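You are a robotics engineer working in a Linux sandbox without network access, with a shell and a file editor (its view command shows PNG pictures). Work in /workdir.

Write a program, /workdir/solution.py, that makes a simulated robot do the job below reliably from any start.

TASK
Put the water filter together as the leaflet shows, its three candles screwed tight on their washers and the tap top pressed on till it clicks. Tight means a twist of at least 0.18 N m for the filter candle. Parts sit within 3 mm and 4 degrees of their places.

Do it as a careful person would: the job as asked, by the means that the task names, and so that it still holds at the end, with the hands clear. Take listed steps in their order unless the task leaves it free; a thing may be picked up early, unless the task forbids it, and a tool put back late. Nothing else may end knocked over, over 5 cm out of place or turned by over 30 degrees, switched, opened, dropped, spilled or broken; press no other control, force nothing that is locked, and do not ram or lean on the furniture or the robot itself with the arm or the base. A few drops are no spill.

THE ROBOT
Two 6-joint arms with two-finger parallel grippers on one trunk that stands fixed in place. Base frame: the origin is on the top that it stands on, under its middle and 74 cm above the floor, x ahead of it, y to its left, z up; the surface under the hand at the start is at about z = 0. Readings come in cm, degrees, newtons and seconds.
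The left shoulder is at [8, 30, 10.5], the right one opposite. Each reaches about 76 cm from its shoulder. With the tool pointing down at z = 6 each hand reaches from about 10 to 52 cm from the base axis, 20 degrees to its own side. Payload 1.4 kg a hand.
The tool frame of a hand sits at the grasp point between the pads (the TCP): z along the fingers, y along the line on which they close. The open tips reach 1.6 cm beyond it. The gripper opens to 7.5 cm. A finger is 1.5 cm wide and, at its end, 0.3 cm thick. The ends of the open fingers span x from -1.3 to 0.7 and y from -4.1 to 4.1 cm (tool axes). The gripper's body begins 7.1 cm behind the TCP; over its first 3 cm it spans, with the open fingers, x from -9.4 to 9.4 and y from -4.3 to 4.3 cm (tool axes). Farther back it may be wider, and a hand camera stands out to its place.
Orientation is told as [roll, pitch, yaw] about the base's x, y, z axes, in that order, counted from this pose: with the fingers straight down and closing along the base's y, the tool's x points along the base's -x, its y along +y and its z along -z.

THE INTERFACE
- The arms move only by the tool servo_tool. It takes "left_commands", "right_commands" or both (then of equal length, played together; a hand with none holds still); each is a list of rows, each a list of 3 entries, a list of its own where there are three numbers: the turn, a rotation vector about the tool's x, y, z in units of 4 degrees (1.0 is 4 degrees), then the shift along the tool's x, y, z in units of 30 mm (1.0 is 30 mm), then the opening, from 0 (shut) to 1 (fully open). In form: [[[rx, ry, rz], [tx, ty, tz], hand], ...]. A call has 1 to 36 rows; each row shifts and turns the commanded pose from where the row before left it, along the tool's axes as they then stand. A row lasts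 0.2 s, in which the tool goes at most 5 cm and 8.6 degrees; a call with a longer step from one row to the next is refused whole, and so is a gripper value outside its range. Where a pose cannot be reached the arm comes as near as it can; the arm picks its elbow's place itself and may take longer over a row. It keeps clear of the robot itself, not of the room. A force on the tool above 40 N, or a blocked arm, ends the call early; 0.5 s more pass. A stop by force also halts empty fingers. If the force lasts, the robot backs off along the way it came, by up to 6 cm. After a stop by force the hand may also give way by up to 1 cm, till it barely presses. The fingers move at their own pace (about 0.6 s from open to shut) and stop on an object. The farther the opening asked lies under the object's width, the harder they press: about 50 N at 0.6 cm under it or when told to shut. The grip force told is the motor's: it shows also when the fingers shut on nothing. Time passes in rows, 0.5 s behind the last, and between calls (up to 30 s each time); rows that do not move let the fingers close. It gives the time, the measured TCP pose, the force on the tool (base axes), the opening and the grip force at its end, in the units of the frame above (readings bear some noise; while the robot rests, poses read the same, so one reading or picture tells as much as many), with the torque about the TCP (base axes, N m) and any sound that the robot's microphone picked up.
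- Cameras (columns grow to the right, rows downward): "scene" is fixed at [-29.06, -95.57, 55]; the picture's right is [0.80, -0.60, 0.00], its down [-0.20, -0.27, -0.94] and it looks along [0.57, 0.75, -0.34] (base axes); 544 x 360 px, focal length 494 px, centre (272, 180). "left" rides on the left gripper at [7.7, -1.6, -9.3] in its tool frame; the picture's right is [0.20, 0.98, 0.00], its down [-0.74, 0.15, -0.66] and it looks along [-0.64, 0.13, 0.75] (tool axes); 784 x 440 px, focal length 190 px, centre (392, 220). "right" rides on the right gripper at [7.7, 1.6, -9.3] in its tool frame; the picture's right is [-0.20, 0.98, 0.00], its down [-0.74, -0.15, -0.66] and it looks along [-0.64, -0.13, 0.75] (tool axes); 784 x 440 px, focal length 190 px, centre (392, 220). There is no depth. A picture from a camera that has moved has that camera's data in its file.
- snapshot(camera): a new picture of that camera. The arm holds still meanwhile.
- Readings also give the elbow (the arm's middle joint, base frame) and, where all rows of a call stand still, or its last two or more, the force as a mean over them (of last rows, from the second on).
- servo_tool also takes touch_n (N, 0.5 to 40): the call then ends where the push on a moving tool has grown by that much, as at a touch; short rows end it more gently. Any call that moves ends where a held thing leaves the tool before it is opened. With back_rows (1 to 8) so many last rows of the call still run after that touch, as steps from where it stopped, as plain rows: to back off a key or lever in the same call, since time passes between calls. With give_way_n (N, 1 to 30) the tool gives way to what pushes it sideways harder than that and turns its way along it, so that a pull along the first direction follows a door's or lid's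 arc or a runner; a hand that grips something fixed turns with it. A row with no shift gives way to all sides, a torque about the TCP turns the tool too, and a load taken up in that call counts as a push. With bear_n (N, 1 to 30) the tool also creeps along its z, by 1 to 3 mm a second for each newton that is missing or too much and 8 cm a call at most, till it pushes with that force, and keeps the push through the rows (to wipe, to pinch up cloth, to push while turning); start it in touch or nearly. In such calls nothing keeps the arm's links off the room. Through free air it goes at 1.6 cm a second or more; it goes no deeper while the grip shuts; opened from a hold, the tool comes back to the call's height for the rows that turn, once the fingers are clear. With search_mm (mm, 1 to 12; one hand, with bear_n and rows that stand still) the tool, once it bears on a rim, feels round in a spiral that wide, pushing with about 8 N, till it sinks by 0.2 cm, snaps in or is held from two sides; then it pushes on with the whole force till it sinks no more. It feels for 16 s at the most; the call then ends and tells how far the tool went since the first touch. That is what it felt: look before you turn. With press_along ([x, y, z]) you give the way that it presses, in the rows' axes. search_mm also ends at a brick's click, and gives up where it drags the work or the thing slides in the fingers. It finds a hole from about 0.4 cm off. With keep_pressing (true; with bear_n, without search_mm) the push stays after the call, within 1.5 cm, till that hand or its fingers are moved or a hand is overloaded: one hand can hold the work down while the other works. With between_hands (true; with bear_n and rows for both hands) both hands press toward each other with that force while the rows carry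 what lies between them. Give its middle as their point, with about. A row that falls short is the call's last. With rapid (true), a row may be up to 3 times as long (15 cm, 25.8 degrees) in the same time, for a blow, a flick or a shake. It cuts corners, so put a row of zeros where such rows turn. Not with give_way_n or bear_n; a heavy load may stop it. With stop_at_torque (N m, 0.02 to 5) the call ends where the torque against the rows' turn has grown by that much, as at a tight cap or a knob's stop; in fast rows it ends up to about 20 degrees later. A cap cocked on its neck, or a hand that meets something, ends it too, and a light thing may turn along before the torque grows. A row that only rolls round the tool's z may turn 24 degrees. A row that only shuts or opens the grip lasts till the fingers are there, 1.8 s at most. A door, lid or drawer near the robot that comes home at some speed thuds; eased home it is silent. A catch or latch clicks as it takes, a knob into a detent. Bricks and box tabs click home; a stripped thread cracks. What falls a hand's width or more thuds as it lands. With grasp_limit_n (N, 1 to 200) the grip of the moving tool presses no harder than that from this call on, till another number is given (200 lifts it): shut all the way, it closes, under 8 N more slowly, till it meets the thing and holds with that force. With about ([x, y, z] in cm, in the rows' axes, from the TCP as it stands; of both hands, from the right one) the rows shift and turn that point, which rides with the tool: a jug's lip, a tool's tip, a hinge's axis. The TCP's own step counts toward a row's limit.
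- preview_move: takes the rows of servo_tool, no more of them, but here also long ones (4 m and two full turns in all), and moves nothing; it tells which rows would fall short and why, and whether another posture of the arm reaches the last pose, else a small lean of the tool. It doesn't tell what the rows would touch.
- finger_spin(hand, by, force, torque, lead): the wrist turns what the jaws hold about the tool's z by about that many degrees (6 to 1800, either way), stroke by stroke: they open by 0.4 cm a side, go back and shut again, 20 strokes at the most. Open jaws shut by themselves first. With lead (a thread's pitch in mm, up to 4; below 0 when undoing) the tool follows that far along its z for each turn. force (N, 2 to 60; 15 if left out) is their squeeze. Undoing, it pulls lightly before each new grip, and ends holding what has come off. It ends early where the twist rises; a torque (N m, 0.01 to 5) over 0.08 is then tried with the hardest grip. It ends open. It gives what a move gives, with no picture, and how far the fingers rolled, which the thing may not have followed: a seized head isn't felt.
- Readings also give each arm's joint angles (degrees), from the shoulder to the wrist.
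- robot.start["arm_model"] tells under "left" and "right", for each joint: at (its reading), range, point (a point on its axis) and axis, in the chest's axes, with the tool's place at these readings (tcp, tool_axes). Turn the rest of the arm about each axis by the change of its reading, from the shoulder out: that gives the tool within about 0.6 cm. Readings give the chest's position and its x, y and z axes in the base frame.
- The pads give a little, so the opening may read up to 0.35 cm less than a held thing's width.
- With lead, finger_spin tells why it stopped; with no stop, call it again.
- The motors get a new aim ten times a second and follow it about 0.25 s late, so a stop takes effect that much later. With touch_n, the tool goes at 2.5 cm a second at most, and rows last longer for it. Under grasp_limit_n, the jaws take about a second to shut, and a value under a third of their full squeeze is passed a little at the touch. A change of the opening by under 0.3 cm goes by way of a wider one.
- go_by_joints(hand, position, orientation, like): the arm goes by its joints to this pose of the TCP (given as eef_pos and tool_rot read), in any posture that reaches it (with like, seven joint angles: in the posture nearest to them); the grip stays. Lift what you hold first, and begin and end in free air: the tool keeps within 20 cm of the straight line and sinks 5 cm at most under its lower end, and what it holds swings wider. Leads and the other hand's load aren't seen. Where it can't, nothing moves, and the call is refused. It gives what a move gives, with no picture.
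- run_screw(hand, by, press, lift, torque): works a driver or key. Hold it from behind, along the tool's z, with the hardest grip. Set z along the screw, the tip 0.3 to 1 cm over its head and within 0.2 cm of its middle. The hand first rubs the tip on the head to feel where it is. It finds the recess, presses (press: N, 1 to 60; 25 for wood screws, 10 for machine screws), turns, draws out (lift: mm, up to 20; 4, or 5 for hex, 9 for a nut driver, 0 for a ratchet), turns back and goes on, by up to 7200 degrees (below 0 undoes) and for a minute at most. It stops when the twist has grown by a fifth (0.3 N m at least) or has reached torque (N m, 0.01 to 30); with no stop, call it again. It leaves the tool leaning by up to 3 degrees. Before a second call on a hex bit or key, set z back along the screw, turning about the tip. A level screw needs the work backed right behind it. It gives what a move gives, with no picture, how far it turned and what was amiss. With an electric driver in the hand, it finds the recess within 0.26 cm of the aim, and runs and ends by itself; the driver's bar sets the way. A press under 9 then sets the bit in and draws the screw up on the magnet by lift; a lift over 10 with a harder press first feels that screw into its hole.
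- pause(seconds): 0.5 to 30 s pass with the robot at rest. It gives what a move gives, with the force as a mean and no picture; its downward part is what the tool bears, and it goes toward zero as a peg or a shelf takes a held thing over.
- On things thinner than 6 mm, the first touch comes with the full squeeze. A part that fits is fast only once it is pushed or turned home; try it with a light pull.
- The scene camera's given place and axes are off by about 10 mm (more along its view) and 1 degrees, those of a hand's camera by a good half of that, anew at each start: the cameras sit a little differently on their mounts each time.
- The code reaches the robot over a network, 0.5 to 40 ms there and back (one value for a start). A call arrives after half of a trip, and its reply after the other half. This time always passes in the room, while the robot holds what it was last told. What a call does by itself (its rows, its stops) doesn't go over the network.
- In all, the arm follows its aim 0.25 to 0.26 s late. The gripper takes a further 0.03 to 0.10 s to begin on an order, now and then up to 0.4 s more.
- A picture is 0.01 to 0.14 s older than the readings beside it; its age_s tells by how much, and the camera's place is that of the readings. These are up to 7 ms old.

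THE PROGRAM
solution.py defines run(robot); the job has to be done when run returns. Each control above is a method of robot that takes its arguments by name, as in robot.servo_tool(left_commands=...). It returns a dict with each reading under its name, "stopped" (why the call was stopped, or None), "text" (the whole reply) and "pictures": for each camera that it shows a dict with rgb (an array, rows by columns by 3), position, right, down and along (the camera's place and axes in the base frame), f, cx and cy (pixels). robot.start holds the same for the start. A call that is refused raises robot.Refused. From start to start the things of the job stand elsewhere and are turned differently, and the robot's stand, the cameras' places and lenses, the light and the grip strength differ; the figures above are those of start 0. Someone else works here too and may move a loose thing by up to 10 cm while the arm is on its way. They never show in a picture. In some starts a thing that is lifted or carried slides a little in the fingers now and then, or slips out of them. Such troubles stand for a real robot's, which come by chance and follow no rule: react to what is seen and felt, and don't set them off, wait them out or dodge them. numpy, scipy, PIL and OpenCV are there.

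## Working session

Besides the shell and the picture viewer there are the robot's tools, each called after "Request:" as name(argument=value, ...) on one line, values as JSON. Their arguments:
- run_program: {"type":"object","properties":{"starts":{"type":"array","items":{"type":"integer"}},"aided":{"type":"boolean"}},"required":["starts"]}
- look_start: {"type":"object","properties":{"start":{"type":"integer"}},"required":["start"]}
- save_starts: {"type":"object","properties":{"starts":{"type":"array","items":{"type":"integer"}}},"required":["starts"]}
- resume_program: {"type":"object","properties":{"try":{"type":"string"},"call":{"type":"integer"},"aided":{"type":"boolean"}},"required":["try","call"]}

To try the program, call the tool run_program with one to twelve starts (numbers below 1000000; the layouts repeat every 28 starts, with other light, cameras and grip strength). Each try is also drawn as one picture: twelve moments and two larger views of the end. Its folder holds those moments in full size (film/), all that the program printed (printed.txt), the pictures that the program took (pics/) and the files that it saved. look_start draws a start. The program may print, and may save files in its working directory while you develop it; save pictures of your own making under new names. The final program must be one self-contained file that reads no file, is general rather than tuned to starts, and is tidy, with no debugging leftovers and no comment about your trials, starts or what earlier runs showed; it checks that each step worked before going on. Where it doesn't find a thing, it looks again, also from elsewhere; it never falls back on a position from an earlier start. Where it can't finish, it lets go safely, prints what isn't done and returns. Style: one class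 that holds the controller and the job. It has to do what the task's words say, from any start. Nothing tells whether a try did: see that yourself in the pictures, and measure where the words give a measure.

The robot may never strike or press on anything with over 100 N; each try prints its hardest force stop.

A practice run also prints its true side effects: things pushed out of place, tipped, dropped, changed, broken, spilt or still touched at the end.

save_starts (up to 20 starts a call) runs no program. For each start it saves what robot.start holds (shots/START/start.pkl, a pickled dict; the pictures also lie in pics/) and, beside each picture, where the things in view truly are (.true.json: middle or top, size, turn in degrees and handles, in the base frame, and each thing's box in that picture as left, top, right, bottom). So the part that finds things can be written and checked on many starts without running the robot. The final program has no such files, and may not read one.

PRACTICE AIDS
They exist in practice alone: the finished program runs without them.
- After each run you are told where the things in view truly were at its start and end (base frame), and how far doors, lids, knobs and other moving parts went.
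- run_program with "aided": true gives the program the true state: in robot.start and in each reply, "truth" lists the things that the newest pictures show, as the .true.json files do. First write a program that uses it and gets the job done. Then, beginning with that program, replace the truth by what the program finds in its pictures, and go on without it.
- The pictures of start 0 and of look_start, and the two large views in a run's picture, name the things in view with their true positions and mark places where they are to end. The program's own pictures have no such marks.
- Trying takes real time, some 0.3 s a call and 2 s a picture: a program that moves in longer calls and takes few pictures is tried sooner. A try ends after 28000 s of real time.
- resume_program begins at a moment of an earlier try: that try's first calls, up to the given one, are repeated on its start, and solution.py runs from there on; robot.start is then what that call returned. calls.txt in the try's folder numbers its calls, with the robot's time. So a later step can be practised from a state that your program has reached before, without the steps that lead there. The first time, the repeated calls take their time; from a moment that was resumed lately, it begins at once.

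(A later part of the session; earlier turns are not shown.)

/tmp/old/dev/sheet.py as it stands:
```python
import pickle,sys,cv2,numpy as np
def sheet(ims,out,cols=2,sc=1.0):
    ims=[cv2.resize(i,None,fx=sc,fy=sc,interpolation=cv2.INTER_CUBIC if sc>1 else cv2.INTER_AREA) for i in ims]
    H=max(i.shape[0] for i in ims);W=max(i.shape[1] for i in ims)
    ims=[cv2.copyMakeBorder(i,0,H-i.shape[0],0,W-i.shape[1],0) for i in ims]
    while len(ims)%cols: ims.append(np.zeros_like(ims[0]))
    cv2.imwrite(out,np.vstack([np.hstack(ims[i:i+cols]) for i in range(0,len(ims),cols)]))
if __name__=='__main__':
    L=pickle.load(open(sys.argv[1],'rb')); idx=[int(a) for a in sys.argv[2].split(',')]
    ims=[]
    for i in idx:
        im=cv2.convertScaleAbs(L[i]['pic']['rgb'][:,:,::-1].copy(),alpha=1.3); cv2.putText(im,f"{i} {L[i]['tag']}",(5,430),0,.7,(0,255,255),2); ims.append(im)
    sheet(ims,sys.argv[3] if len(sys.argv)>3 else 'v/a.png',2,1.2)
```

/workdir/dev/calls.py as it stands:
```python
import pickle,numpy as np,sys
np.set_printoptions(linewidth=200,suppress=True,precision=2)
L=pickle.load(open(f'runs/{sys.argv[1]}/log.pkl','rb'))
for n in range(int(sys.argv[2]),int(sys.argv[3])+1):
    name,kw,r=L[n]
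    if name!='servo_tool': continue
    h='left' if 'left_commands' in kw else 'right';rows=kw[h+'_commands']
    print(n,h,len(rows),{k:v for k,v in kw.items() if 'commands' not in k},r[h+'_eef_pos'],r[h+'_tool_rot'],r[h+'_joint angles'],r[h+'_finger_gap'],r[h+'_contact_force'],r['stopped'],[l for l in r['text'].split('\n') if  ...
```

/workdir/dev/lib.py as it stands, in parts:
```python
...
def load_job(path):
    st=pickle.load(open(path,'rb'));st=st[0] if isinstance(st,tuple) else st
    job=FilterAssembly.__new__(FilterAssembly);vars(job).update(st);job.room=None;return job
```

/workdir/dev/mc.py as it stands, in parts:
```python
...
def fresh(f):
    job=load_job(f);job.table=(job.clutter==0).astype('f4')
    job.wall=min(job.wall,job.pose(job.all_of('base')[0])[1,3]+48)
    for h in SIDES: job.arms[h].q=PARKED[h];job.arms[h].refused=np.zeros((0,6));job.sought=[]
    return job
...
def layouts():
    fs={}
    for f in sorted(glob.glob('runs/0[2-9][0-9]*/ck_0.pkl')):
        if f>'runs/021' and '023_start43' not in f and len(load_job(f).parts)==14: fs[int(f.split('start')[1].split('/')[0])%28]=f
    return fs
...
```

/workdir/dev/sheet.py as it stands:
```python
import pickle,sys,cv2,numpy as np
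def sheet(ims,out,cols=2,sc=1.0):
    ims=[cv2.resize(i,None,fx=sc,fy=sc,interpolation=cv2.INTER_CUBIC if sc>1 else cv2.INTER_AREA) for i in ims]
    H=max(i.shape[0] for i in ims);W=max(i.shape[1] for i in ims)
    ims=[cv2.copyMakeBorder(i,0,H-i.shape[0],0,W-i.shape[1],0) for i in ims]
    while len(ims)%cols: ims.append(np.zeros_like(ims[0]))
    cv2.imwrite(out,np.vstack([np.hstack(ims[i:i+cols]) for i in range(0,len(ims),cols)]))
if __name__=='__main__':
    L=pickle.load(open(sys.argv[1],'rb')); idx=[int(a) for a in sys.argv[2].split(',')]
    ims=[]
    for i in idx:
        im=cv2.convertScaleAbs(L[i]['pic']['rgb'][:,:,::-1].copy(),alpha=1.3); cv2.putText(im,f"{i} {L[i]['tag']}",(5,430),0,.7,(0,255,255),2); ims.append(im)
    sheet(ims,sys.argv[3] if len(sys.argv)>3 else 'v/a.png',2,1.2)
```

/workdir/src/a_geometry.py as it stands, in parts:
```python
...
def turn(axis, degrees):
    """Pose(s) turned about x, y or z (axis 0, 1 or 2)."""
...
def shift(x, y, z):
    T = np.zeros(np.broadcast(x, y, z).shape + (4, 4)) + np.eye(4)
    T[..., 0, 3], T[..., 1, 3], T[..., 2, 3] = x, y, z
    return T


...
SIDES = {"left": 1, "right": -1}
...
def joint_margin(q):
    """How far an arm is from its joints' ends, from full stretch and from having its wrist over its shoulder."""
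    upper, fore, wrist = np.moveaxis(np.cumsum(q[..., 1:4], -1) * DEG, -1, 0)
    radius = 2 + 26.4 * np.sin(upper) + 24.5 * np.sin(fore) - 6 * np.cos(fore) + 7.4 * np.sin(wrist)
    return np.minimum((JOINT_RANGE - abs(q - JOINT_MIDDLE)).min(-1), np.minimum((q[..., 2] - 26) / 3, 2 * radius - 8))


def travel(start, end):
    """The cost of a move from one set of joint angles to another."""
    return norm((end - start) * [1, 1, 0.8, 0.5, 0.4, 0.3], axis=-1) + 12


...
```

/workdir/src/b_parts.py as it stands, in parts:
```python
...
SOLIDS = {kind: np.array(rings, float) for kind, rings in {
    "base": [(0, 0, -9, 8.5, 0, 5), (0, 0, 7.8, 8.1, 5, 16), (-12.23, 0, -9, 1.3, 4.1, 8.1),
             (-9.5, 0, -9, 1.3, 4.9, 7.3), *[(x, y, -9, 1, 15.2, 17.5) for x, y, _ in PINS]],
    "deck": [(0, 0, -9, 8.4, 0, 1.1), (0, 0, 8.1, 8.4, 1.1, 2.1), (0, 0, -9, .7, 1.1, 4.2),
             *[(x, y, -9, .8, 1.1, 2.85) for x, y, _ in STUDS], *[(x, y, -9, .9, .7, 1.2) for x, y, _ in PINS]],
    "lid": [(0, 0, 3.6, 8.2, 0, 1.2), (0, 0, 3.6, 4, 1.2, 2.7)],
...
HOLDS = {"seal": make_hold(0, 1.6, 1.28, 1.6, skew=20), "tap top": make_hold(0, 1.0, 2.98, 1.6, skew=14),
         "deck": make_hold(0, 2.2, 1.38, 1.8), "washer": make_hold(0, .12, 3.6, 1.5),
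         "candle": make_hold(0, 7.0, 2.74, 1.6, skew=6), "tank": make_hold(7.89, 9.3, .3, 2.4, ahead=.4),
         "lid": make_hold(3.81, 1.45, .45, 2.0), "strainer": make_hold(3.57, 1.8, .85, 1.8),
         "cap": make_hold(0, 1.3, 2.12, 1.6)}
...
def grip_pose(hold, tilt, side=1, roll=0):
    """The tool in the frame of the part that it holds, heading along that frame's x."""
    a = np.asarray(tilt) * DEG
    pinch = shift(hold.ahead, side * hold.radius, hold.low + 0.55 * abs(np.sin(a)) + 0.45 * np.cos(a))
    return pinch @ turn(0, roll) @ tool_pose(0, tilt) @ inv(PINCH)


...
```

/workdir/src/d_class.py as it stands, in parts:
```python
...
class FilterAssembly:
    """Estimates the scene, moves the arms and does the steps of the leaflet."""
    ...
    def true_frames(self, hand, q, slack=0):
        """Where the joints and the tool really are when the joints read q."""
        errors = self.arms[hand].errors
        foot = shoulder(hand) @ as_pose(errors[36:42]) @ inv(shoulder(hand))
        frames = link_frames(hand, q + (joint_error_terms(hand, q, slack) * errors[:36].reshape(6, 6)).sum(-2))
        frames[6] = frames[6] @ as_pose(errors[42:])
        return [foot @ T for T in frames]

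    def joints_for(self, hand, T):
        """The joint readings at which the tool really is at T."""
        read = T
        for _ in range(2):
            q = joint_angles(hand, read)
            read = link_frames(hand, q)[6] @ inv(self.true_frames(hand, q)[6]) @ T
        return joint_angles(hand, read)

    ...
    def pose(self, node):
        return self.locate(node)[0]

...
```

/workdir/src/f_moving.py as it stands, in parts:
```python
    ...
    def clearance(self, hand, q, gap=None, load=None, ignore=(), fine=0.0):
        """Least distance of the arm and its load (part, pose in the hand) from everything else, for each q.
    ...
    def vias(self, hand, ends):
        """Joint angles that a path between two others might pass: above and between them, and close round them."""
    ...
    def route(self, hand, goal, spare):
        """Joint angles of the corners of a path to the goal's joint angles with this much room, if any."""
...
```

```bash
cd /workdir; grep -v "^checkpoint" runs/039_start627/notes.txt | head -30 | cut -c1-200; python3 dev/calls.py 039_start627 1 25 | grep -v snapshot | cut -c1-150
```

```text
0 look left 
0 look right tank n11 sh0.00 col1.00 sur0 BAD; lid n141 sh0.78 col0.90 sur17 ok
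2 look left 
4 look right tank n20 sh0.43 col1.00 sur3 BAD
6 look left seal n16 sh0.00 col0.00 sur0 BAD
8 look right tank n25 sh0.14 col0.86 sur3 BAD
10 MOUNT left (np.float64(0.89), np.float64(0.57)) [0 0 0]
10 look left washer n19 sh0.00 col0.97 sur0 BAD
12 look right 
14 look left 
16 MOUNT right (np.float64(0.88), np.float64(0.58)) [0 0 0]
16 look right seal n8 sh0.86 col0.21 sur0 BAD
18 look right base n44 sh0.93 col0.50 sur5 m4:1.00 BAD
18 STEP seal t 48.9 cpu 15
18 SETBACK no free path for the left hand ['place', 'fetch', 'study', 'park', 'go']
20 MOUNT left (np.float64(0.89), np.float64(0.55)) [0 0 0]
20 look left seal n11 sh0.70 col0.00 sur0 BAD; washer n27 sh0.41 col0.45 sur1 BAD
22 look right 
25 look left lid n12 sh0.61 col0.00 sur1 BAD; cap n8 sh0.88 col0.36 sur0 BAD; seal n18 sh0.78 col0.94 sur1 ok; candle n26 sh0.49 col0.79 sur0 BAD
25 STUDY seal up 0.26 next 255 0.57 dist 20 along 0.27 (0, -13.0)
25 SETBACK no free path for the left hand ['place', 'fetch', 'study', 'inspect', 'go']
27 look left lid n31 sh0.83 col0.16 sur2 BAD; seal n18 sh1.00 col0.94 sur8 ok
29 look left lid n12 sh0.48 col0.00 sur0 BAD; cap n8 sh0.88 col0.40 sur0 BAD; seal n14 sh0.86 col0.98 sur5 ok
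29 STUDY seal up 0.22 next 285 0.57 dist 20 along 0.27 (0, -13.0)
29 SETBACK no free path for the left hand ['place', 'fetch', 'study', 'inspect', 'go']
31 look left lid n23 sh0.83 col0.14 sur2 BAD; cap n8 sh0.88 col0.47 sur0 BAD; seal n18 sh1.00 col0.93 sur7 ok
31 SETBACK no free path for the left hand ['place', 'fetch', 'study', 'inspect', 'go']
33 look left lid n31 sh0.81 col0.12 sur2 BAD; cap n9 sh1.00 col0.54 sur1 BAD
35 look left lid n11 sh0.38 col0.00 sur3 BAD; cap n8 sh0.88 col0.33 sur1 BAD; seal n16 sh0.94 col0.96 sur3 ok
35 STUDY seal up 0.18 next 285 0.58 dist 20 along 0.23 (0, -13.0)
1 left 11 {} [39.79, 29.77, 23.91] [-0.3, -23.4, 0.0] [0.3, 7.9, 0.0, 69.8, 78.9, 89.8, 0.3] 7.51 [1.2, 0.3, 0.9] None ["left joints allow a turn abou
3 right 11 {} [39.73, -29.72, 23.76] [0.3, -22.9, -0.2] [0.4, 8.1, 0.0, 69.9, 79.1, 90.0, 0.6] 7.48 [1.9, 0.2, 2.1] None ["right joints allow a turn a
5 left 26 {} [15.02, -2.38, 25.16] [1.6, -28.5, -77.5] [74.9, 3.4, 0.0, 73.2, 74.9, 90.3, -2.3] 7.51 [-0.4, 2.2, -1.6] None ["left joints allow a turn
7 right 19 {} [26.77, -19.52, 14.61] [2.3, -4.0, 70.3] [30.6, -2.6, 0.0, 101.9, 79.2, 85.7, -39.7] 7.48 [0.6, -0.2, -0.1] None ["right joints allow a 
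9 left 11 {} [28.98, 5.56, 19.31] [1.9, -22.8, -90.2] [44.5, 6.2, 0.0, 82.3, 73.7, 75.3, -43.0] 7.51 [0.4, -1.3, 0.3] None ["left joints allow a turn 
11 right 17 {} [12.56, -7.22, 13.88] [-3.9, -7.0, 37.4] [72.8, -2.9, 0.0, 103.5, 76.0, 97.2, 35.4] 7.48 [-0.3, -0.8, 0.2] None ["right joints allow a 
13 left 15 {} [34.71, 12.57, 25.12] [2.1, -33.1, -35.3] [31.7, -1.5, 0.0, 80.0, 68.3, 90.1, -3.0] 7.51 [0.4, 0.1, -0.9] None ["left joints allow a tur
15 right 11 {} [15.13, 1.28, 14.48] [-1.4, -9.9, 76.6] [74.6, 12.4, 0.0, 85.4, 72.2, 91.1, -2.0] 7.48 [-0.2, -0.6, -0.2] None ["right joints allow a t
17 right 29 {} [54.14, -17.56, 14.02] [-1.9, -30.4, 17.0] [14.9, 33.4, 0.0, 60.3, 55.9, 90.9, -1.7] 7.48 [-0.7, 0.1, -0.1] None ["right joints allow a
19 left 4 {} [33.0, 13.61, 28.48] [2.0, -33.1, -35.2] [31.7, -1.7, 0.0, 71.4, 77.1, 90.1, -2.9] 7.51 [0.5, -0.1, 0.7] None ["left joints allow a turn 
21 right 5 {} [52.5, -18.03, 16.85] [-1.9, -30.0, 17.0] [14.9, 30.6, 0.0, 57.9, 61.4, 90.8, -1.8] 7.48 [0.1, -0.7, -0.6] None ["right joints allow a t
23 right 32 {} [21.49, -43.17, 35.73] [0.1, -52.1, -40.4] [-40.6, -29.0, 0.0, 78.9, 78.0, 89.8, -0.1] 7.48 [0.7, -0.6, -0.3] None ["right joints allow
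24 left 33 {} [55.37, 0.71, 8.89] [9.8, -59.7, -106.5] [18.8, 62.1, 0.0, 30.2, 65.3, 32.5, -69.8] 7.51 [1.0, -0.6, 0.2] None ["left joints allow a tur
```

View /workdir/runs/039_start627/film.png

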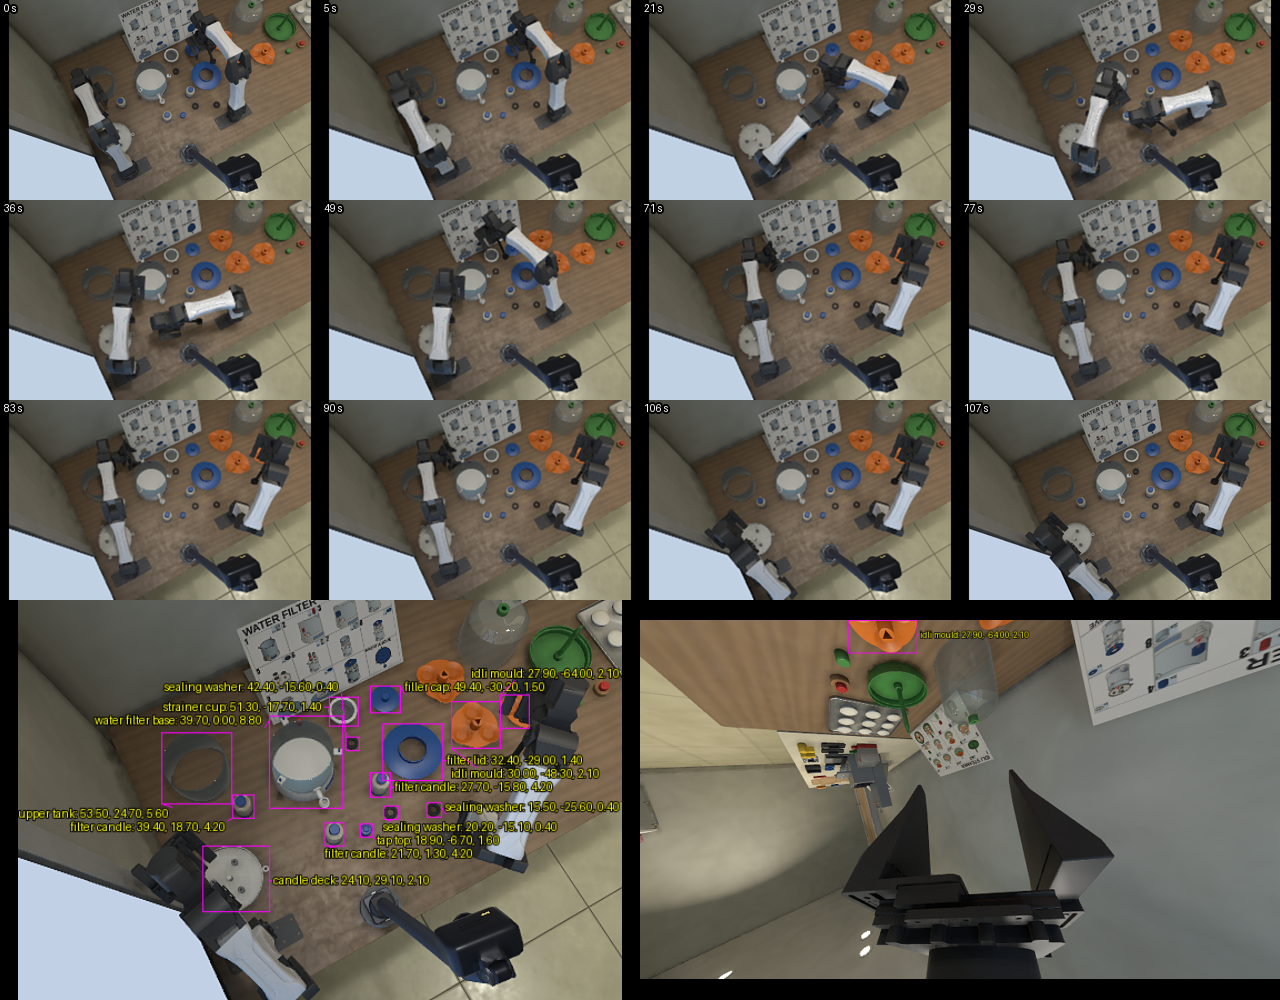

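```bash
cd /workdir; grep -v "^checkpoint" runs/039_start623/notes.txt | awk '$1>=16' | grep -v "look [a-z]* $" | grep -E "SETBACK|plan|STUDY|MOVED|TIPPED|STEP|shut|MISHAP" | cut -c1-170; cat runs/039_start623/printed.txt | tail -22
```

```text
52 STEP seal t 110.1 cpu 23
57 STUDY seal up 0.11 next 45 0.69 dist 17 along 0.14 (0, -69.0)
59 STUDY seal up 0.22 next 60 1.57 dist 17 along 0.35 (0, -69.0)
59 plan seal [53.7 -5.5 -0. ] right 1.74  tilt 36 yaw 30 
67 shut 1.19 52.7 [1.3, -1.2, -0.6] tip 1.46 [([54.2, -5.8, 1.3], 2)]
70 TIPPED {'name': 'tap seal', 'centre': [63.7, 10.1, 1.3], 'size': [1.3, 1.3, 2.5], 'yaw': -175.0, 'tilt': 180, 'foot_top_z': [0.0, 2.5]}
70 SETBACK the seal has slipped out of the fingers ['place', 'hover', 'come_near', 'go', 'play']
84 SETBACK the seal is not where it was ['place', 'fetch', 'study']
97 SETBACK the seal is not where it was ['place', 'fetch', 'study']
108 STUDY seal down 0.07 next up 0.11 dist 20 along -0.56 (180, -175.0)
110 STUDY seal down 0.17 next up 0.27 dist 16 along -0.47 (180, -175.0)
112 STUDY seal down 0.27 next up 0.46 dist 19 along -0.53 (180, -175.0)
114 STUDY seal down 0.36 next up 0.56 dist 19 along -0.54 (180, -175.0)
118 STUDY seal down 0.45 next up 0.71 dist 20 along -0.55 (180, -175.0)
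118 plan seal [62.9 10.4  2.5] left 1.28 side tilt 44 yaw 20 None
127 shut 1.15 52.7 [-2.6, 1.1, 2.1] tip -2.51 [([63.7, 10.2, 1.3], 179)]
128 TIPPED {'name': 'tap seal', 'centre': [63.4, 10.4, 3.9], 'size': [1.3, 1.3, 2.5], 'yaw': -176.0, 'tilt': 178, 'foot_top_z': [2.6, 5.2]}
129 SETBACK no free path for the left hand ['place', 'fetch', 'set_down', 'hover', 'come_near', 'go']
131 SETBACK no free path for the left hand ['place', 'set_down', 'hover', 'come_near', 'go']
132 TIPPED {'name': 'tap seal', 'centre': [63.3, 10.6, 11.5], 'size': [1.3, 1.3, 2.5], 'yaw': -175.0, 'tilt': 178, 'foot_top_z': [10.3, 12.8]}
133 SETBACK no free path for the left hand ['place', 'set_down', 'hover', 'come_near', 'go']
136 TIPPED {'name': 'tap seal', 'centre': [38.7, 3.8, 24.9], 'size': [1.3, 1.3, 2.5], 'yaw': 141.0, 'tilt': 82, 'foot_top_z': [23.9, 26.0]}
137 TIPPED {'name': 'tap seal', 'centre': [27.1, -2.9, 14.0], 'size': [1.3, 1.3, 2.5], 'yaw': 89.0, 'tilt': 100, 'foot_top_z': [13.0, 15.1]}
147 STUDY seal 0 0.11 next 60 0.22 dist 16 along -0.21 (90, 109.0)
149 STUDY seal 0 0.27 next 210 0.5 dist 19 along -0.3 (90, 109.0)
151 STUDY seal 0 0.47 next 210 0.67 dist 16 along -0.08 (90, 109.0)
153 STUDY seal 0 0.66 next 210 0.94 dist 16 along -0.28 (90, 109.0)
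155 STUDY seal 0 0.92 next 210 1.19 dist 16 along -0.08 (90, 109.0)
157 STUDY seal 0 1.12 next 210 1.43 dist 16 along -0.29 (90, 109.0)
157 plan seal [24.8 -3.2  0.6] right 1.7 side tilt 70 yaw 0 None
169 shut 1.18 53.0 [-0.3, -0.4, 6.6] tip -0.43 [([26.7, -3.1, 0.8], 90)]
170 TIPPED {'name': 'tap seal', 'centre': [26.5, -3.2, 4.2], 'size': [1.3, 1.3, 2.5], 'yaw': 108.0, 'tilt': 91, 'foot_top_z': [3.3, 5.0]}
172 TIPPED {'name': 'tap seal', 'centre': [23.7, -6.0, 4.8], 'size': [1.3, 1.3, 2.5], 'yaw': 170.0, 'tilt': 90, 'foot_top_z': [4.0, 5.7]}
180 STUDY seal 105 0.14 next 270 0.15 dist 17 along 0.35 (90, 171.0)
182 STUDY seal 270 0.26 next 75 0.34 dist 20 along 0.0 (90, 171.0)
184 STUDY seal 270 0.41 next 75 0.49 dist 16 along -0.16 (90, 171.0)
186 STUDY seal 270 0.65 next 75 0.69 dist 17 along -0.14 (90, 171.0)
188 STUDY seal 75 0.82 next 270 0.82 dist 16 along -0.04 (90, 171.0)
190 STUDY seal 270 1.03 next 75 1.06 dist 17 along -0.14 (90, 171.0)
190 plan seal [23.2 -4.4  0.6] right 1.9 side tilt 78 yaw -180 None
199 shut 1.19 53.5 [-1.9, -1.3, 5.9] tip -0.49 [([23.8, -5.8, 0.7], 89)]
202 TIPPED {'name': 'tap seal', 'centre': [23.8, -3.0, 4.9], 'size': [1.3, 1.3, 2.5], 'yaw': 153.0, 'tilt': 89, 'foot_top_z': [4.0, 5.8]}
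211 STUDY seal 240 0.19 next 60 0.23 dist 16 along 0.02 (90, 150.0)
213 STUDY seal 60 0.43 next 255 0.43 dist 16 along 0.04 (90, 150.0)
215 STUDY seal 60 0.7 next 255 0.71 dist 16 along -0.05 (90, 150.0)
217 STUDY seal 60 0.85 next 255 0.93 dist 16 along 0.13 (90, 150.0)
219 STUDY seal 60 1.14 next 240 1.17 dist 16 along -0.04 (90, 150.0)
221 STUDY seal 60 1.23 next 240 1.37 dist 16 along 0.13 (90, 150.0)
221 plan seal [22.5 -3.9  0.6] right 1.9 side tilt 74 yaw 0 None
234 shut 1.17 53.0 [-0.5, -0.9, 4.8] tip -0.48 [([24.0, -3.0, 0.7], 88)]
245 STUDY seal 90 0.13 next 270 0.15 dist 17 along 0.16 (90, 170.0)
247 STUDY seal 90 0.24 next 255 0.49 dist 20 along 0.14 (90, 170.0)
249 STUDY seal 75 0.42 next 255 0.63 dist 17 along -0.01 (90, 170.0)
251 STUDY seal 75 0.55 next 255 0.83 dist 16 along -0.31 (90, 170.0)
253 STUDY seal 75 0.8 next 255 0.98 dist 17 along -0.01 (90, 170.0)
256 STUDY seal 75 0.92 next 255 1.08 dist 21 along -0.13 (90, 170.0)
256 plan seal [22.9 -7.   0.6] left 1.23  tilt 48 yaw -180 
261 TIPPED {'name': 'tap seal', 'centre': [29.7, -6.8, 0.7], 'size': [1.3, 1.3, 2.5], 'yaw': -11.0, 'tilt': 90, 'foot_top_z': [0.0, 1.3]}
261 MOVED tap seal [23.9, -5.8, 0.7] [29.7, -6.8, 0.7] 170.0 -11.0 90 ([23.94, -4.97, 6.3], [21.28, -42.52, 35.04])
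262 SETBACK the seal is not where it was ['place', 'fetch', 'pick', 'come_near', 'confirm']
267 STUDY seal 90 0.17 next 240 0.19 dist 16 along 0.12 (90, -11.0)
270 STUDY seal 75 0.28 next 270 0.33 dist 17 along -0.18 (90, -11.0)
273 STUDY seal 75 0.43 next 255 0.52 dist 16 along -0.14 (90, -11.0)
276 STUDY seal 75 0.57 next 255 0.65 dist 17 along -0.17 (90, -11.0)
279 STUDY seal 75 0.7 next 255 0.87 dist 16 along -0.15 (90, -11.0)
281 STUDY seal 75 0.81 next 255 2.87 dist 17 along 0.18 (90, -11.0)
281 plan seal [28.8 -7.9  0.6] left 1.65 side tilt 90 yaw -180 None
292 shut 1.17 52.1 [1.7, -1.6, 3.2] tip -0.53 [([29.5, -6.7, 0.9], 89)]
293 TIPPED {'name': 'tap seal', 'centre': [29.6, -6.5, 4.5], 'size': [1.3, 1.3, 2.5], 'yaw': -10.0, 'tilt': 88, 'foot_top_z': [3.6, 5.4]}
303 STUDY seal 0 0.19 next 150 0.27 dist 16 along -0.04 (90, 90.0)
305 STUDY seal 180 0.48 next 0 0.49 dist 16 along 0.03 (90, 90.0)
307 STUDY seal 165 0.72 next 0 0.74 dist 16 along 0.05 (90, 90.0)
309 STUDY seal 180 0.85 next 0 0.92 dist 16 along 0.03 (90, 90.0)
311 STUDY seal 180 1.07 next 0 1.18 dist 16 along 0.04 (90, 90.0)
313 STUDY seal 180 1.25 next 0 1.46 dist 16 along 0.05 (90, 90.0)
313 plan seal [24.1 -2.9  0.6] left 1.12  tilt 48 yaw -180 
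321 shut 1.14 53.2 [-0.1, -0.7, 2.1] tip -0.5 [([23.6, -3.1, 0.6], 90)]
336 STEP tap top t 742.3 cpu 153
341 SETBACK no free path for the left hand ['place', 'fetch', 'study', 'inspect', 'go']
347 SETBACK the tap top is not where it was ['place', 'fetch', 'study']
353 STUDY tap top up 0.17 next 300 0.74 dist 15 along 0.59 (0, -179.0)
357 STUDY tap top up 0.51 next 120 1.42 dist 15 along 0.71 (0, -179.0)
357 plan tank [52.2 24.9  0. ] left 1.26  tilt 24 yaw 0 [56. 27.]
366 shut 0.35 53.1 [1.6, -0.1, 0.4] tip 9.21 [([53.6, 24.8, 5.6], 0)]
Traceback (most recent call last):
  File "solution.py", line 2042, in persist
    return step(*arguments)
  File "solution.py", line 1985, in place
    self.fetch(kind, seat)
    ~~~~~~~~~~^^^^^^^^^^^^
  File "solution.py", line 1962, in fetch
    plan = max((self.direct_plan(part, seat) for part in [p for p in loose if p.parent] or loose),
ValueError: max() iterable argument is empty
```

```bash
cd /workdir; cat > dev/t43.py <<'EOF'
from lib import *
def why(job,hand,q):
    """clearance by cause"""
    load=job.load(hand);out={}
    arm=job.arms[hand];ref=arm.refused;arm.refused=np.zeros((0,6))
    base=job.clearance(hand,q[None],load=load)[0];out['all']=round(base,1);out['joint']=round(0.6*(joint_margin(q)-1),1)
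    for p in job.parts:
        c=job.clearance(hand,q[None],load=load,ignore=[p])[0]
        if c>base+.05: out[p.kind]=round(c,1)
    w=job.wall;job.wall=200;c=job.clearance(hand,q[None],load=load)[0];job.wall=w
    if c>base+.05: out['wall']=round(c,1)
    cl=job.clutter;job.clutter=cl*0;job.room=None;c=job.clearance(hand,q[None],load=load)[0];job.clutter=cl;job.room=None
    if c>base+.05: out['clutter']=round(c,1)
    arm.refused=ref;return out
if __name__=='__main__':
  for a in sys.argv[1:]:
    run,n=a.split(':');job=load_job(f'runs/{run}/ck_s{n}.pkl')
    hand=max(SIDES,key=lambda h:len(job.arms[h].refused));arm=job.arms[hand];goal=arm.refused[-1];arm.refused=arm.refused[:-1]
    print(a,hand,'held',arm.held and arm.held.kind,'refused',len(arm.refused),'wall',job.wall);print('  from',arm.q.round(0),job.pose(hand)[:3,3].round(0),why(job,hand,arm.q));print('  to',goal.round(0),job.true_frames(hand,goal)[6][:3,3].round(0),why(job,hand,goal))
    for spare in (1.8,1.3,.9):
        t=time.time();print('  ',spare,[len(job.route(hand,goal,spare)) for _ in range(3)],round(time.time()-t,1))
EOF
python3 dev/t43.py 039_start627:18 039_start627:25 039_start627:29 039_start628:537 039_start623:129 039_start623:131 039_start623:341 038_start617:558
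```

```text
039_start627:18 left held None refused 0 wall 42
  from [-32.  -2.  80.  68.  -0.   3.] [34. 13. 25.] {'all': np.float64(4.0), 'joint': np.float64(9.4)}
  to [ 15. -30.  80.  78.  -0.  -0.] [25. 35. 35.] {'all': np.float64(-0.5), 'joint': np.float64(3.6), 'wall': np.float64(3.6)}
   1.8 [0, 0, 0] 0.0
   1.3 [0, 0, 0] 0.0
   0.9 [0, 0, 0] 0.0
039_start627:25 left held None refused 1 wall 42
  from [-19.  62.  31.  65.  57.  70.] [55.  2.  9.] {'all': np.float64(0.0), 'joint': np.float64(0.3), 'tank': np.float64(0.3)}
  to [-19.  55.  57.  35.  66.  60.] [55.  0.  5.] {'all': np.float64(-0.7), 'joint': np.float64(5.6)}
   1.8 [0, 0, 0] 0.0
   1.3 [0, 0, 0] 0.0
   0.9 [0, 0, 0] 0.0
039_start627:29 left held None refused 2 wall 42
  from [-18.  63.  28.  67.  58.  70.] [55.  2.  9.] {'all': np.float64(-0.3), 'joint': np.float64(-0.1), 'tank': np.float64(-0.1)}
  to [-21.  40.  88.  -4.  55.  35.] [54.  0.  5.] {'all': np.float64(-0.7), 'joint': np.float64(11.9)}
   1.8 [0, 0, 0] 0.1
   1.3 [0, 0, 0] 0.0
   0.9 [0, 0, 0] 0.0
039_start628:537 left held strainer refused 0 wall 47
  from [-51.  57.  44.  39. -30. -28.] [ 49. -14.   6.] {'all': np.float64(1.2), 'joint': np.float64(3.0), 'lid': np.float64(1.3)}
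  to [-35.  20.  39.  73.   5.   3.] [41.  3. 35.] {'all': np.float64(1.8), 'joint': np.float64(2.1), 'lid': np.float64(2.1)}
   1.8 [0, 0, 0] 12.3
   1.3 [4, 3, 0] 11.1
   0.9 [3, 0, 3] 8.8
039_start623:129 left held seal refused 1 wall 47
  from [-19.  48.  62.  25.   0.  -0.] [62. 11.  4.] {'all': np.float64(1.8), 'joint': np.float64(6.7), 'tank': np.float64(2.0)}
  to [-84.  19.  90.  64. -34.  97.] [23. -6. 14.] {'all': np.float64(2.0), 'joint': np.float64(11.7)}
   1.8 [0, 0, 0] 10.9
   1.3 [0, 0, 0] 10.8
   0.9 [0, 0, 0] 10.9
039_start623:131 left held seal refused 2 wall 47
  from [-19.  48.  55.  33.  -0.  -0.] [62. 11.  8.] {'all': np.float64(1.8), 'joint': np.float64(5.2), 'tank': np.float64(2.2)}
  to [-84.  24. 104.  45. -34.  96.] [23. -6.  5.] {'all': np.float64(0.8), 'joint': np.float64(12.3), 'candle': np.float64(1.3)}
   1.8 [0, 0, 0] 10.5
   1.3 [0, 0, 0] 10.2
   0.9 [0, 0, 0] 10.0
039_start623:341 left held None refused 0 wall 47
  from [-73.  20. 100.  71. -47.  71.] [29.  6. 13.] {'all': np.float64(1.3), 'joint': np.float64(7.6), 'base': np.float64(2.0)}
  to [-19.  32.  67.  51.   8.  14.] [52. 13. 12.] {'all': np.float64(1.3), 'joint': np.float64(7.6), 'base': np.float64(1.7)}
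   1.8 [0, 0, 0] 8.7
   1.3 [0, 0, 0] 8.6
   0.9 [0, 0, 0] 8.7
038_start617:558 left held tank refused 0 wall 82
  from [34. -7. 75. 67.  5. -0.] [34. 48. 33.] {'all': np.float64(0.9), 'joint': np.float64(9.3), 'candle': np.float64(1.0)}
  to [ 66. -10.  97.  49.   0.  -5.] [20. 62. 25.] {'all': np.float64(3.8), 'joint': np.float64(13.6), 'base': np.float64(3.9)}
   1.8 [0, 0, 0] 10.5
   1.3 [0, 0, 0] 8.7
   0.9 [0, 0, 0] 10.8
```

```bash
cd /workdir; grep -v "^checkpoint" runs/039_start623/notes.txt | awk '$1<=52 || ($1>=336)' | grep -E "look" | grep -E "seal|tap top" | cut -c1-190; ls runs/039_start623/lk_* | tr '\n' ' '; cat dev/lk.py
```

```text
4 look right tap top n15 sh0.64 col0.15 sur0 BAD; tank n40 sh0.49 col1.00 sur1 BAD
6 look left tap top n16 sh0.72 col0.40 sur0 BAD; seal n8 sh0.86 col0.00 sur0 BAD
18 look right tap top n12 sh0.80 col0.49 sur0 BAD; tank n67 sh0.39 col0.77 sur2 BAD
20 look left seal n8 sh0.77 col0.00 sur0 BAD
22 look left tap top n20 sh0.69 col0.34 sur1 BAD; lid n25 sh0.17 col0.51 sur3 BAD; cap n26 sh0.74 col0.15 sur2 BAD; washer n10 sh0.59 col0.85 sur2 BAD
34 look right tap top n9 sh0.20 col0.00 sur0 BAD
42 look left tap top n12 sh0.38 col0.13 sur0 BAD; seal n8 sh0.86 col0.00 sur1 BAD
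44 look left tap top n11 sh0.71 col0.38 sur0 BAD
46 look left seal n10 sh0.57 col0.00 sur0 BAD
48 look left seal n8 sh0.86 col0.01 sur1 BAD
336 look left tap top n18 sh0.76 col0.49 sur1 BAD; tank n18 sh0.52 col0.94 sur0 BAD; seal n21 sh0.90 col0.68 sur3 ok
343 look left tap top n18 sh0.76 col0.51 sur0 BAD; seal n22 sh1.00 col0.64 sur9 ok
347 look left tap top n16 sh0.97 col0.41 sur0 BAD; lid n38 sh0.60 col0.49 sur19 BAD
353 look left tap top n35 sh1.00 col0.93 sur2 ok
357 look left tap top n46 sh1.00 col0.89 sur0 ok
359 look left tap top n20 sh0.67 col0.31 sur4 BAD
361 look left tap top n22 sh0.74 col0.45 sur4 BAD
363 look left tap top n26 sh0.70 col0.43 sur4 BAD; tank n81 sh0.77 col0.99 sur3 ok
368 look left tap top n20 sh0.52 col0.08 sur5 BAD; tank n111 sh0.76 col0.99 sur10 ok
runs/039_start623/lk_0061.pkl runs/039_start623/lk_0063.pkl runs/039_start623/lk_0069.pkl runs/039_start623/lk_0079.pkl runs/039_start623/lk_0082.pkl runs/039_start623/lk_0084.pkl runs/039_start623/lk_0091.pkl runs/039_start623/lk_0095.pkl runs/039_start623/lk_0097.pkl runs/039_start623/lk_0120.pkl runs/039_start623/lk_0122.pkl runs/039_start623/lk_0129.pkl runs/039_start623/lk_0131.pkl runs/039_start623/lk_0133.pkl runs/039_start623/lk_0256.pkl runs/039_start623/lk_0260.pkl runs/039_start623/lk_0262.pkl runs/039_start623/lk_0328.pkl runs/039_start623/lk_0336.pkl runs/039_start623/lk_0339.pkl runs/039_start623/lk_0343.pkl runs/039_start623/lk_0345.pkl runs/039_start623/lk_0347.pkl from lib import *
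# lk.py RUN:n ... replays saved looks with the present code
ims=[]
for a in sys.argv[1:]:
    run,n=a.split(':');st,hand,pic,truth=pickle.load(open(f'runs/{run}/lk_{int(n):04d}.pkl','rb'))
    job=FilterAssembly.__new__(FilterAssembly);vars(job).update(st);job.room=None
    def note(w,*b):
        if w=='mishap': print('   MISHAP',b[0].kind,fs(b[1]),fs(b[2]),b[2].motion[:3],b[2].motion[3:]/DEG)
        if w=='try': print('   try',b[1].kind,b[2],fs(b[3]))
    job.note=note
    for p in job.parts:p.missed=min(p.missed,p.parent is None)
    t=time.time();v=job.look(hand,pic)
    print(a,'; '.join(f'{p.kind}{"!"*p.missed} '+fs(v.fits[p.at]) for p in job.parts if v.fits.get(p.at)),round(time.time()-t,2))
    ims.append(draw(job,v)[:700,200:1368])
sheet(ims,'v/a.png',2,.75)
```

```bash
cd /workdir; python3 - <<'EOF'
import cv2,numpy as np
ims=[cv2.imread(f'runs/039_start623/o{n:04d}.jpg') for n in (6,42,347,368)]
ims=[im[60:620,330:1230] for im in ims]
cv2.imwrite('v/a.png',cv2.resize(np.vstack([np.hstack(ims[:2]),np.hstack(ims[2:])]),None,fx=.85,fy=.85,interpolation=cv2.INTER_AREA))
EOF
```

```text
(no output)
```

View /workdir/v/a.png

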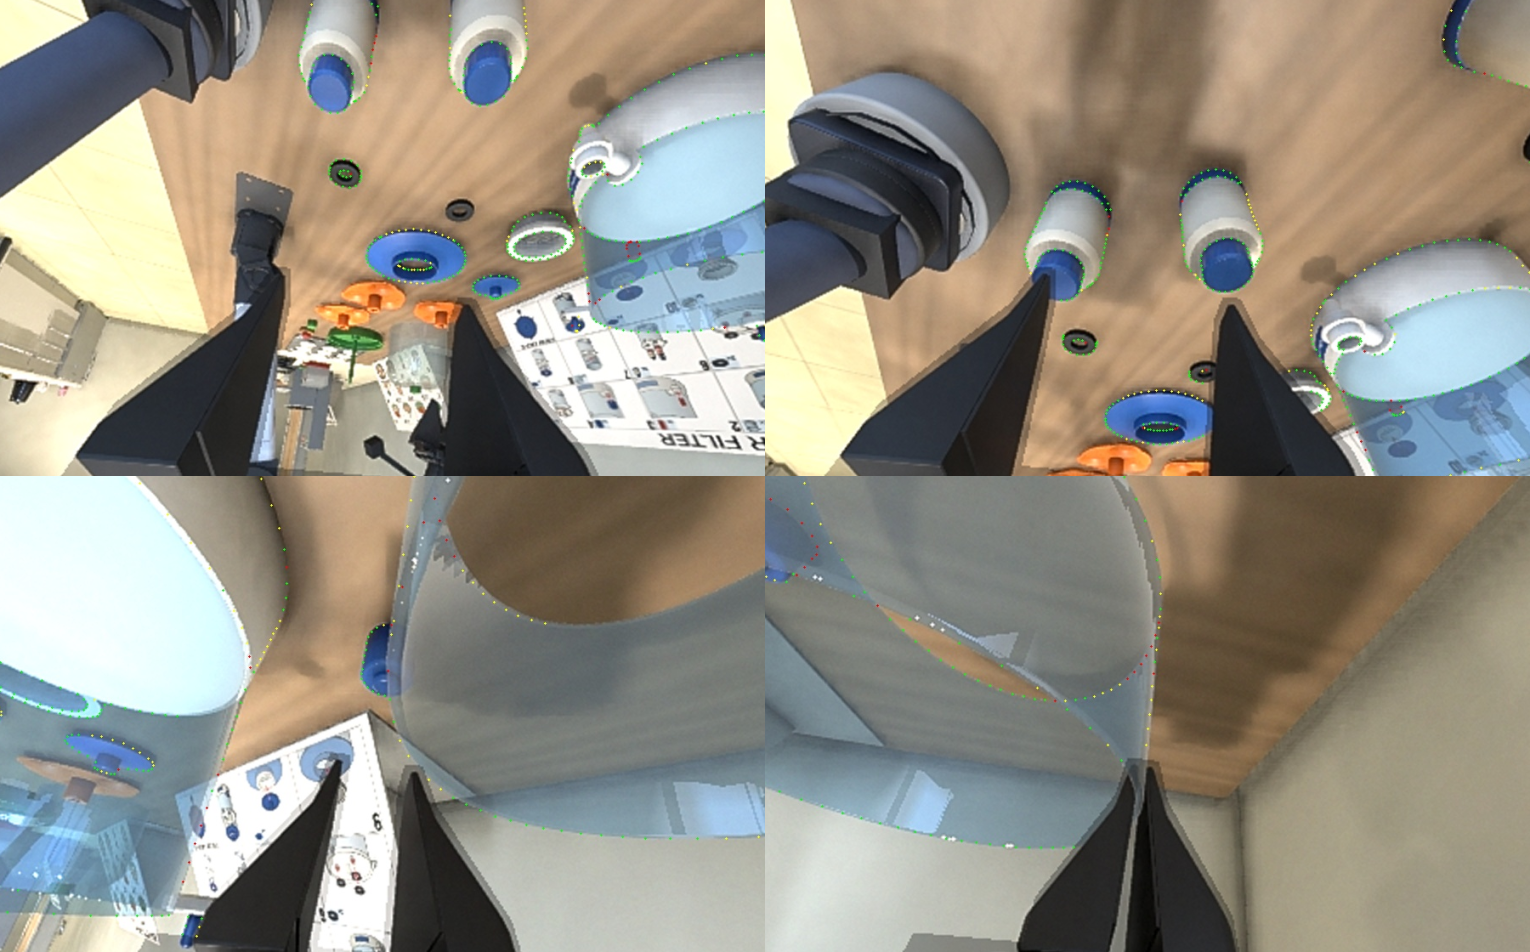

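```bash
cd /workdir; grep -H "no free path" runs/03[3-9]*/notes.txt | sed 's/runs\///; s/\/notes.txt//; s/ SETBACK.*//' | tr '\n' ' '; cat > dev/t44.py <<'EOF'
from t43 import *
run,n=sys.argv[1].split(':');job=load_job(f'runs/{run}/ck_s{n}.pkl')
hand=max(SIDES,key=lambda h:len(job.arms[h].refused));arm=job.arms[hand];goal=arm.refused[-1];arm.refused=arm.refused[:-1]
print(arm.refused.round(0))
for q in np.linspace(arm.q,goal,9): print(q.round(0),job.true_frames(hand,q)[6][:3,3].round(0),{k:float(v) for k,v in why(job,hand,q).items()})
ends=np.array([arm.q,goal])
for qs,most in job.vias(hand,ends):
    c=job.clearance(hand,qs,load=job.load(hand));print(len(qs),(c>.9).sum())
for e in ends:
    T=job.true_frames(hand,e)[6]
    for up in (3,6,10,15,20,25):
        q=job.joints_for(hand,shift(0,0,up)@T);print(up,q.round(0),{k:float(v) for k,v in why(job,hand,q).items()})
EOF
python3 dev/t44.py 039_start623:341
```

```text
033_start83:538 034_start86:187 036_start91:40 036_start91:256 038_start611:409 038_start611:411 038_start611:413 038_start611:415 038_start611:417 038_start611:419 038_start611:421 038_start611:423 038_start611:425 038_start611:427 038_start617:558 039_start623:129 039_start623:131 039_start623:133 039_start623:341 039_start627:18 039_start627:25 039_start627:29 039_start627:31 039_start627:35 039_start627:37 039_start627:41 039_start627:45 039_start627:49 039_start627:51 039_start628:537 []
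[-73.  20. 100.  71. -47.  71.] [29.  6. 13.] {'all': 1.3, 'joint': 7.6, 'base': 2.0}
[-66.  22.  96.  69. -40.  64.] [31.  7. 11.] {'all': -0.3, 'joint': 9.1, 'base': 0.7}
[-59.  23.  92.  66. -33.  57.] [34.  7. 10.] {'all': -0.7, 'joint': 10.7, 'base': 0.7}
[-52.  25.  88.  64. -26.  50.] [36.  8. 10.] {'all': -1.3, 'joint': 11.8, 'base': 2.7}
[-46.  26.  84.  61. -19.  43.] [39.  8.  9.] {'all': -1.8, 'joint': 10.9, 'base': 4.0}
[-39.  28.  79.  58. -12.  36.] [42.  9.  9.] {'all': -0.1, 'joint': 10.1, 'base': 4.0}
[-32.  29.  75.  56.  -5.  29.] [45. 10.  9.] {'all': -1.2, 'joint': 9.3, 'base': 4.0}
[-26.  31.  71.  53.   1.  22.] [48. 11. 10.] {'all': -0.5, 'joint': 8.4, 'base': 3.6}
[-19.  32.  67.  51.   8.  14.] [52. 13. 12.] {'all': 1.3, 'joint': 7.6, 'base': 1.7}
12 5
400 234
400 267
3 [-72.  19.  95.  78. -47.  71.] {'all': 1.3, 'joint': 3.7, 'base': 3.7}
6 [-72.  18.  90.  84. -47.  71.] {'all': -0.2, 'joint': -0.2}
10 [-72.  18.  80.  93. -47.  71.] {'all': -5.6, 'joint': -5.6}
15 [-72.  20.  65. 106. -47.  72.] {'all': -13.0, 'joint': -13.0}
20 [-72.  28.  42. 122. -47.  72.] {'all': -22.7, 'joint': -22.7}
25 [-72.  38.  14. 140. -47.  72.] {'all': -33.6, 'joint': -33.6}
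3 [-19.  33.  58.  58.   8.  14.] {'all': 2.4, 'joint': 5.8, 'base': 3.0}
6 [-19.  36.  46.  67.   8.  15.] {'all': 3.4, 'joint': 3.4}
10 [-19.  49.  14.  87.   8.  15.] {'all': -3.0, 'joint': -3.0}
15 [-19.  45.  14.  91.   8.  15.] {'all': -4.3, 'joint': -4.3}
20 [-19.  41.  14.  95.   8.  15.] {'all': -6.5, 'joint': -6.5}
25 [-19.  38.  14.  98.   8.  15.] {'all': -8.3, 'joint': -8.3}
```

```bash
cd /workdir; cat > dev/mkq.py <<'EOF'
"""makes a set of hard route queries"""
from mc import *
Q=[]
for a in '036_start91:40 036_start91:256 038_start617:558 039_start623:129 039_start623:131 039_start623:133 039_start623:341 039_start628:537'.split():
    run,n=a.split(':');job=load_job(f'runs/{run}/ck_s{n}.pkl')
    hand=max(SIDES,key=lambda h:len(job.arms[h].refused));arm=job.arms[hand];goal=arm.refused[-1];arm.refused=np.zeros((0,6));job.sought=[]
    Q.append((a,vars(job),hand,goal))
rng=np.random.default_rng(1)
for lay,f in layouts().items():
    d=os.path.dirname(f)
    for step in rng.choice(13,3,replace=False):
        if not os.path.exists(f'{d}/ck_{step}.pkl'): continue
        job=fresh(f'{d}/ck_{step}.pkl');hand='left' if rng.random()<.7 else 'right';job.arms[hand].gap=4;ends=[]
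        for _ in range(30):
            part=job.parts[rng.integers(14)];T=job.pose(part)
            tools=shift(*T[:3,3])@turn(2,rng.uniform(-180,180,200))@grip_pose(HOLDS['seal'],rng.uniform(-30,60,200),1,rng.normal(0,10,200))
            tools=shift(0,0,rng.uniform(1,5,200)+SOLIDS[part.kind][:,5].max()*rng.random())@tools
            q=job.joints_for(hand,tools);c=job.clearance(hand,q);ok=np.flatnonzero((c>.6)&(c<1.8))
            if len(ok): ends.append(q[ok[0]])
            if len(ends)==2: break
        if len(ends)==2: job.arms[hand].q=ends[0];job.room=None;Q.append((f'{lay}:{step}',vars(job),hand,ends[1]))
pickle.dump(Q,open('/tmp/queries.pkl','wb'));print(len(Q))
EOF
python3 dev/mkq.py; cat > dev/rq.py <<'EOF'
from lib import *
from multiprocessing import Pool
def one(a):
    name,st,hand,goal=a;job=FilterAssembly.__new__(FilterAssembly);vars(job).update(st);job.room=None;t=time.process_time()
    for spare in (1.8,1.3,.9):
        r=job.route(hand,goal,spare)
        if len(r): return name,spare,len(r),travel(r[:-1],r[1:]).sum()/travel(r[0],r[-1]),time.process_time()-t
    return name,0,0,0,time.process_time()-t
Q=pickle.load(open('/tmp/queries.pkl','rb'));R=Pool(2).map(one,Q,1)
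for r in R[:8]: print(r[0],r[1],r[2],round(r[3],2),round(r[4],1))
A=np.array([r[1:] for r in R]);print('spares',{s:int((A[:,0]==s).sum()) for s in (1.8,1.3,.9,0)},'detour',A[A[:,0]>0,2].mean().round(2),'corners',A[A[:,0]>0,1].mean().round(1),'time',A[:,3].mean().round(1),A[:,3].max().round(1),[r[0] for r in R if not r[1]])
EOF
timeout 550 python3 dev/rq.py
```

```text
79
036_start91:40 0 0 0 10.0
036_start91:256 0 0 0 9.4
038_start617:558 0 0 0 11.8
039_start623:129 0 0 0 11.5
039_start623:131 0 0 0 11.2
039_start623:133 0 0 0 11.6
039_start623:341 0 0 0 9.6
039_start628:537 0 0 0 12.5
spares {1.8: 50, 1.3: 9, 0.9: 4, 0: 16} detour 1.34 corners 3.1 time 3.6 12.5 ['036_start91:40', '036_start91:256', '038_start617:558', '039_start623:129', '039_start623:131', '039_start623:133', '039_start623:341', '039_start628:537', '5:5', '10:1', '6:12', '12:10', '20:4', '13:9', '23:11', '24:1']
```

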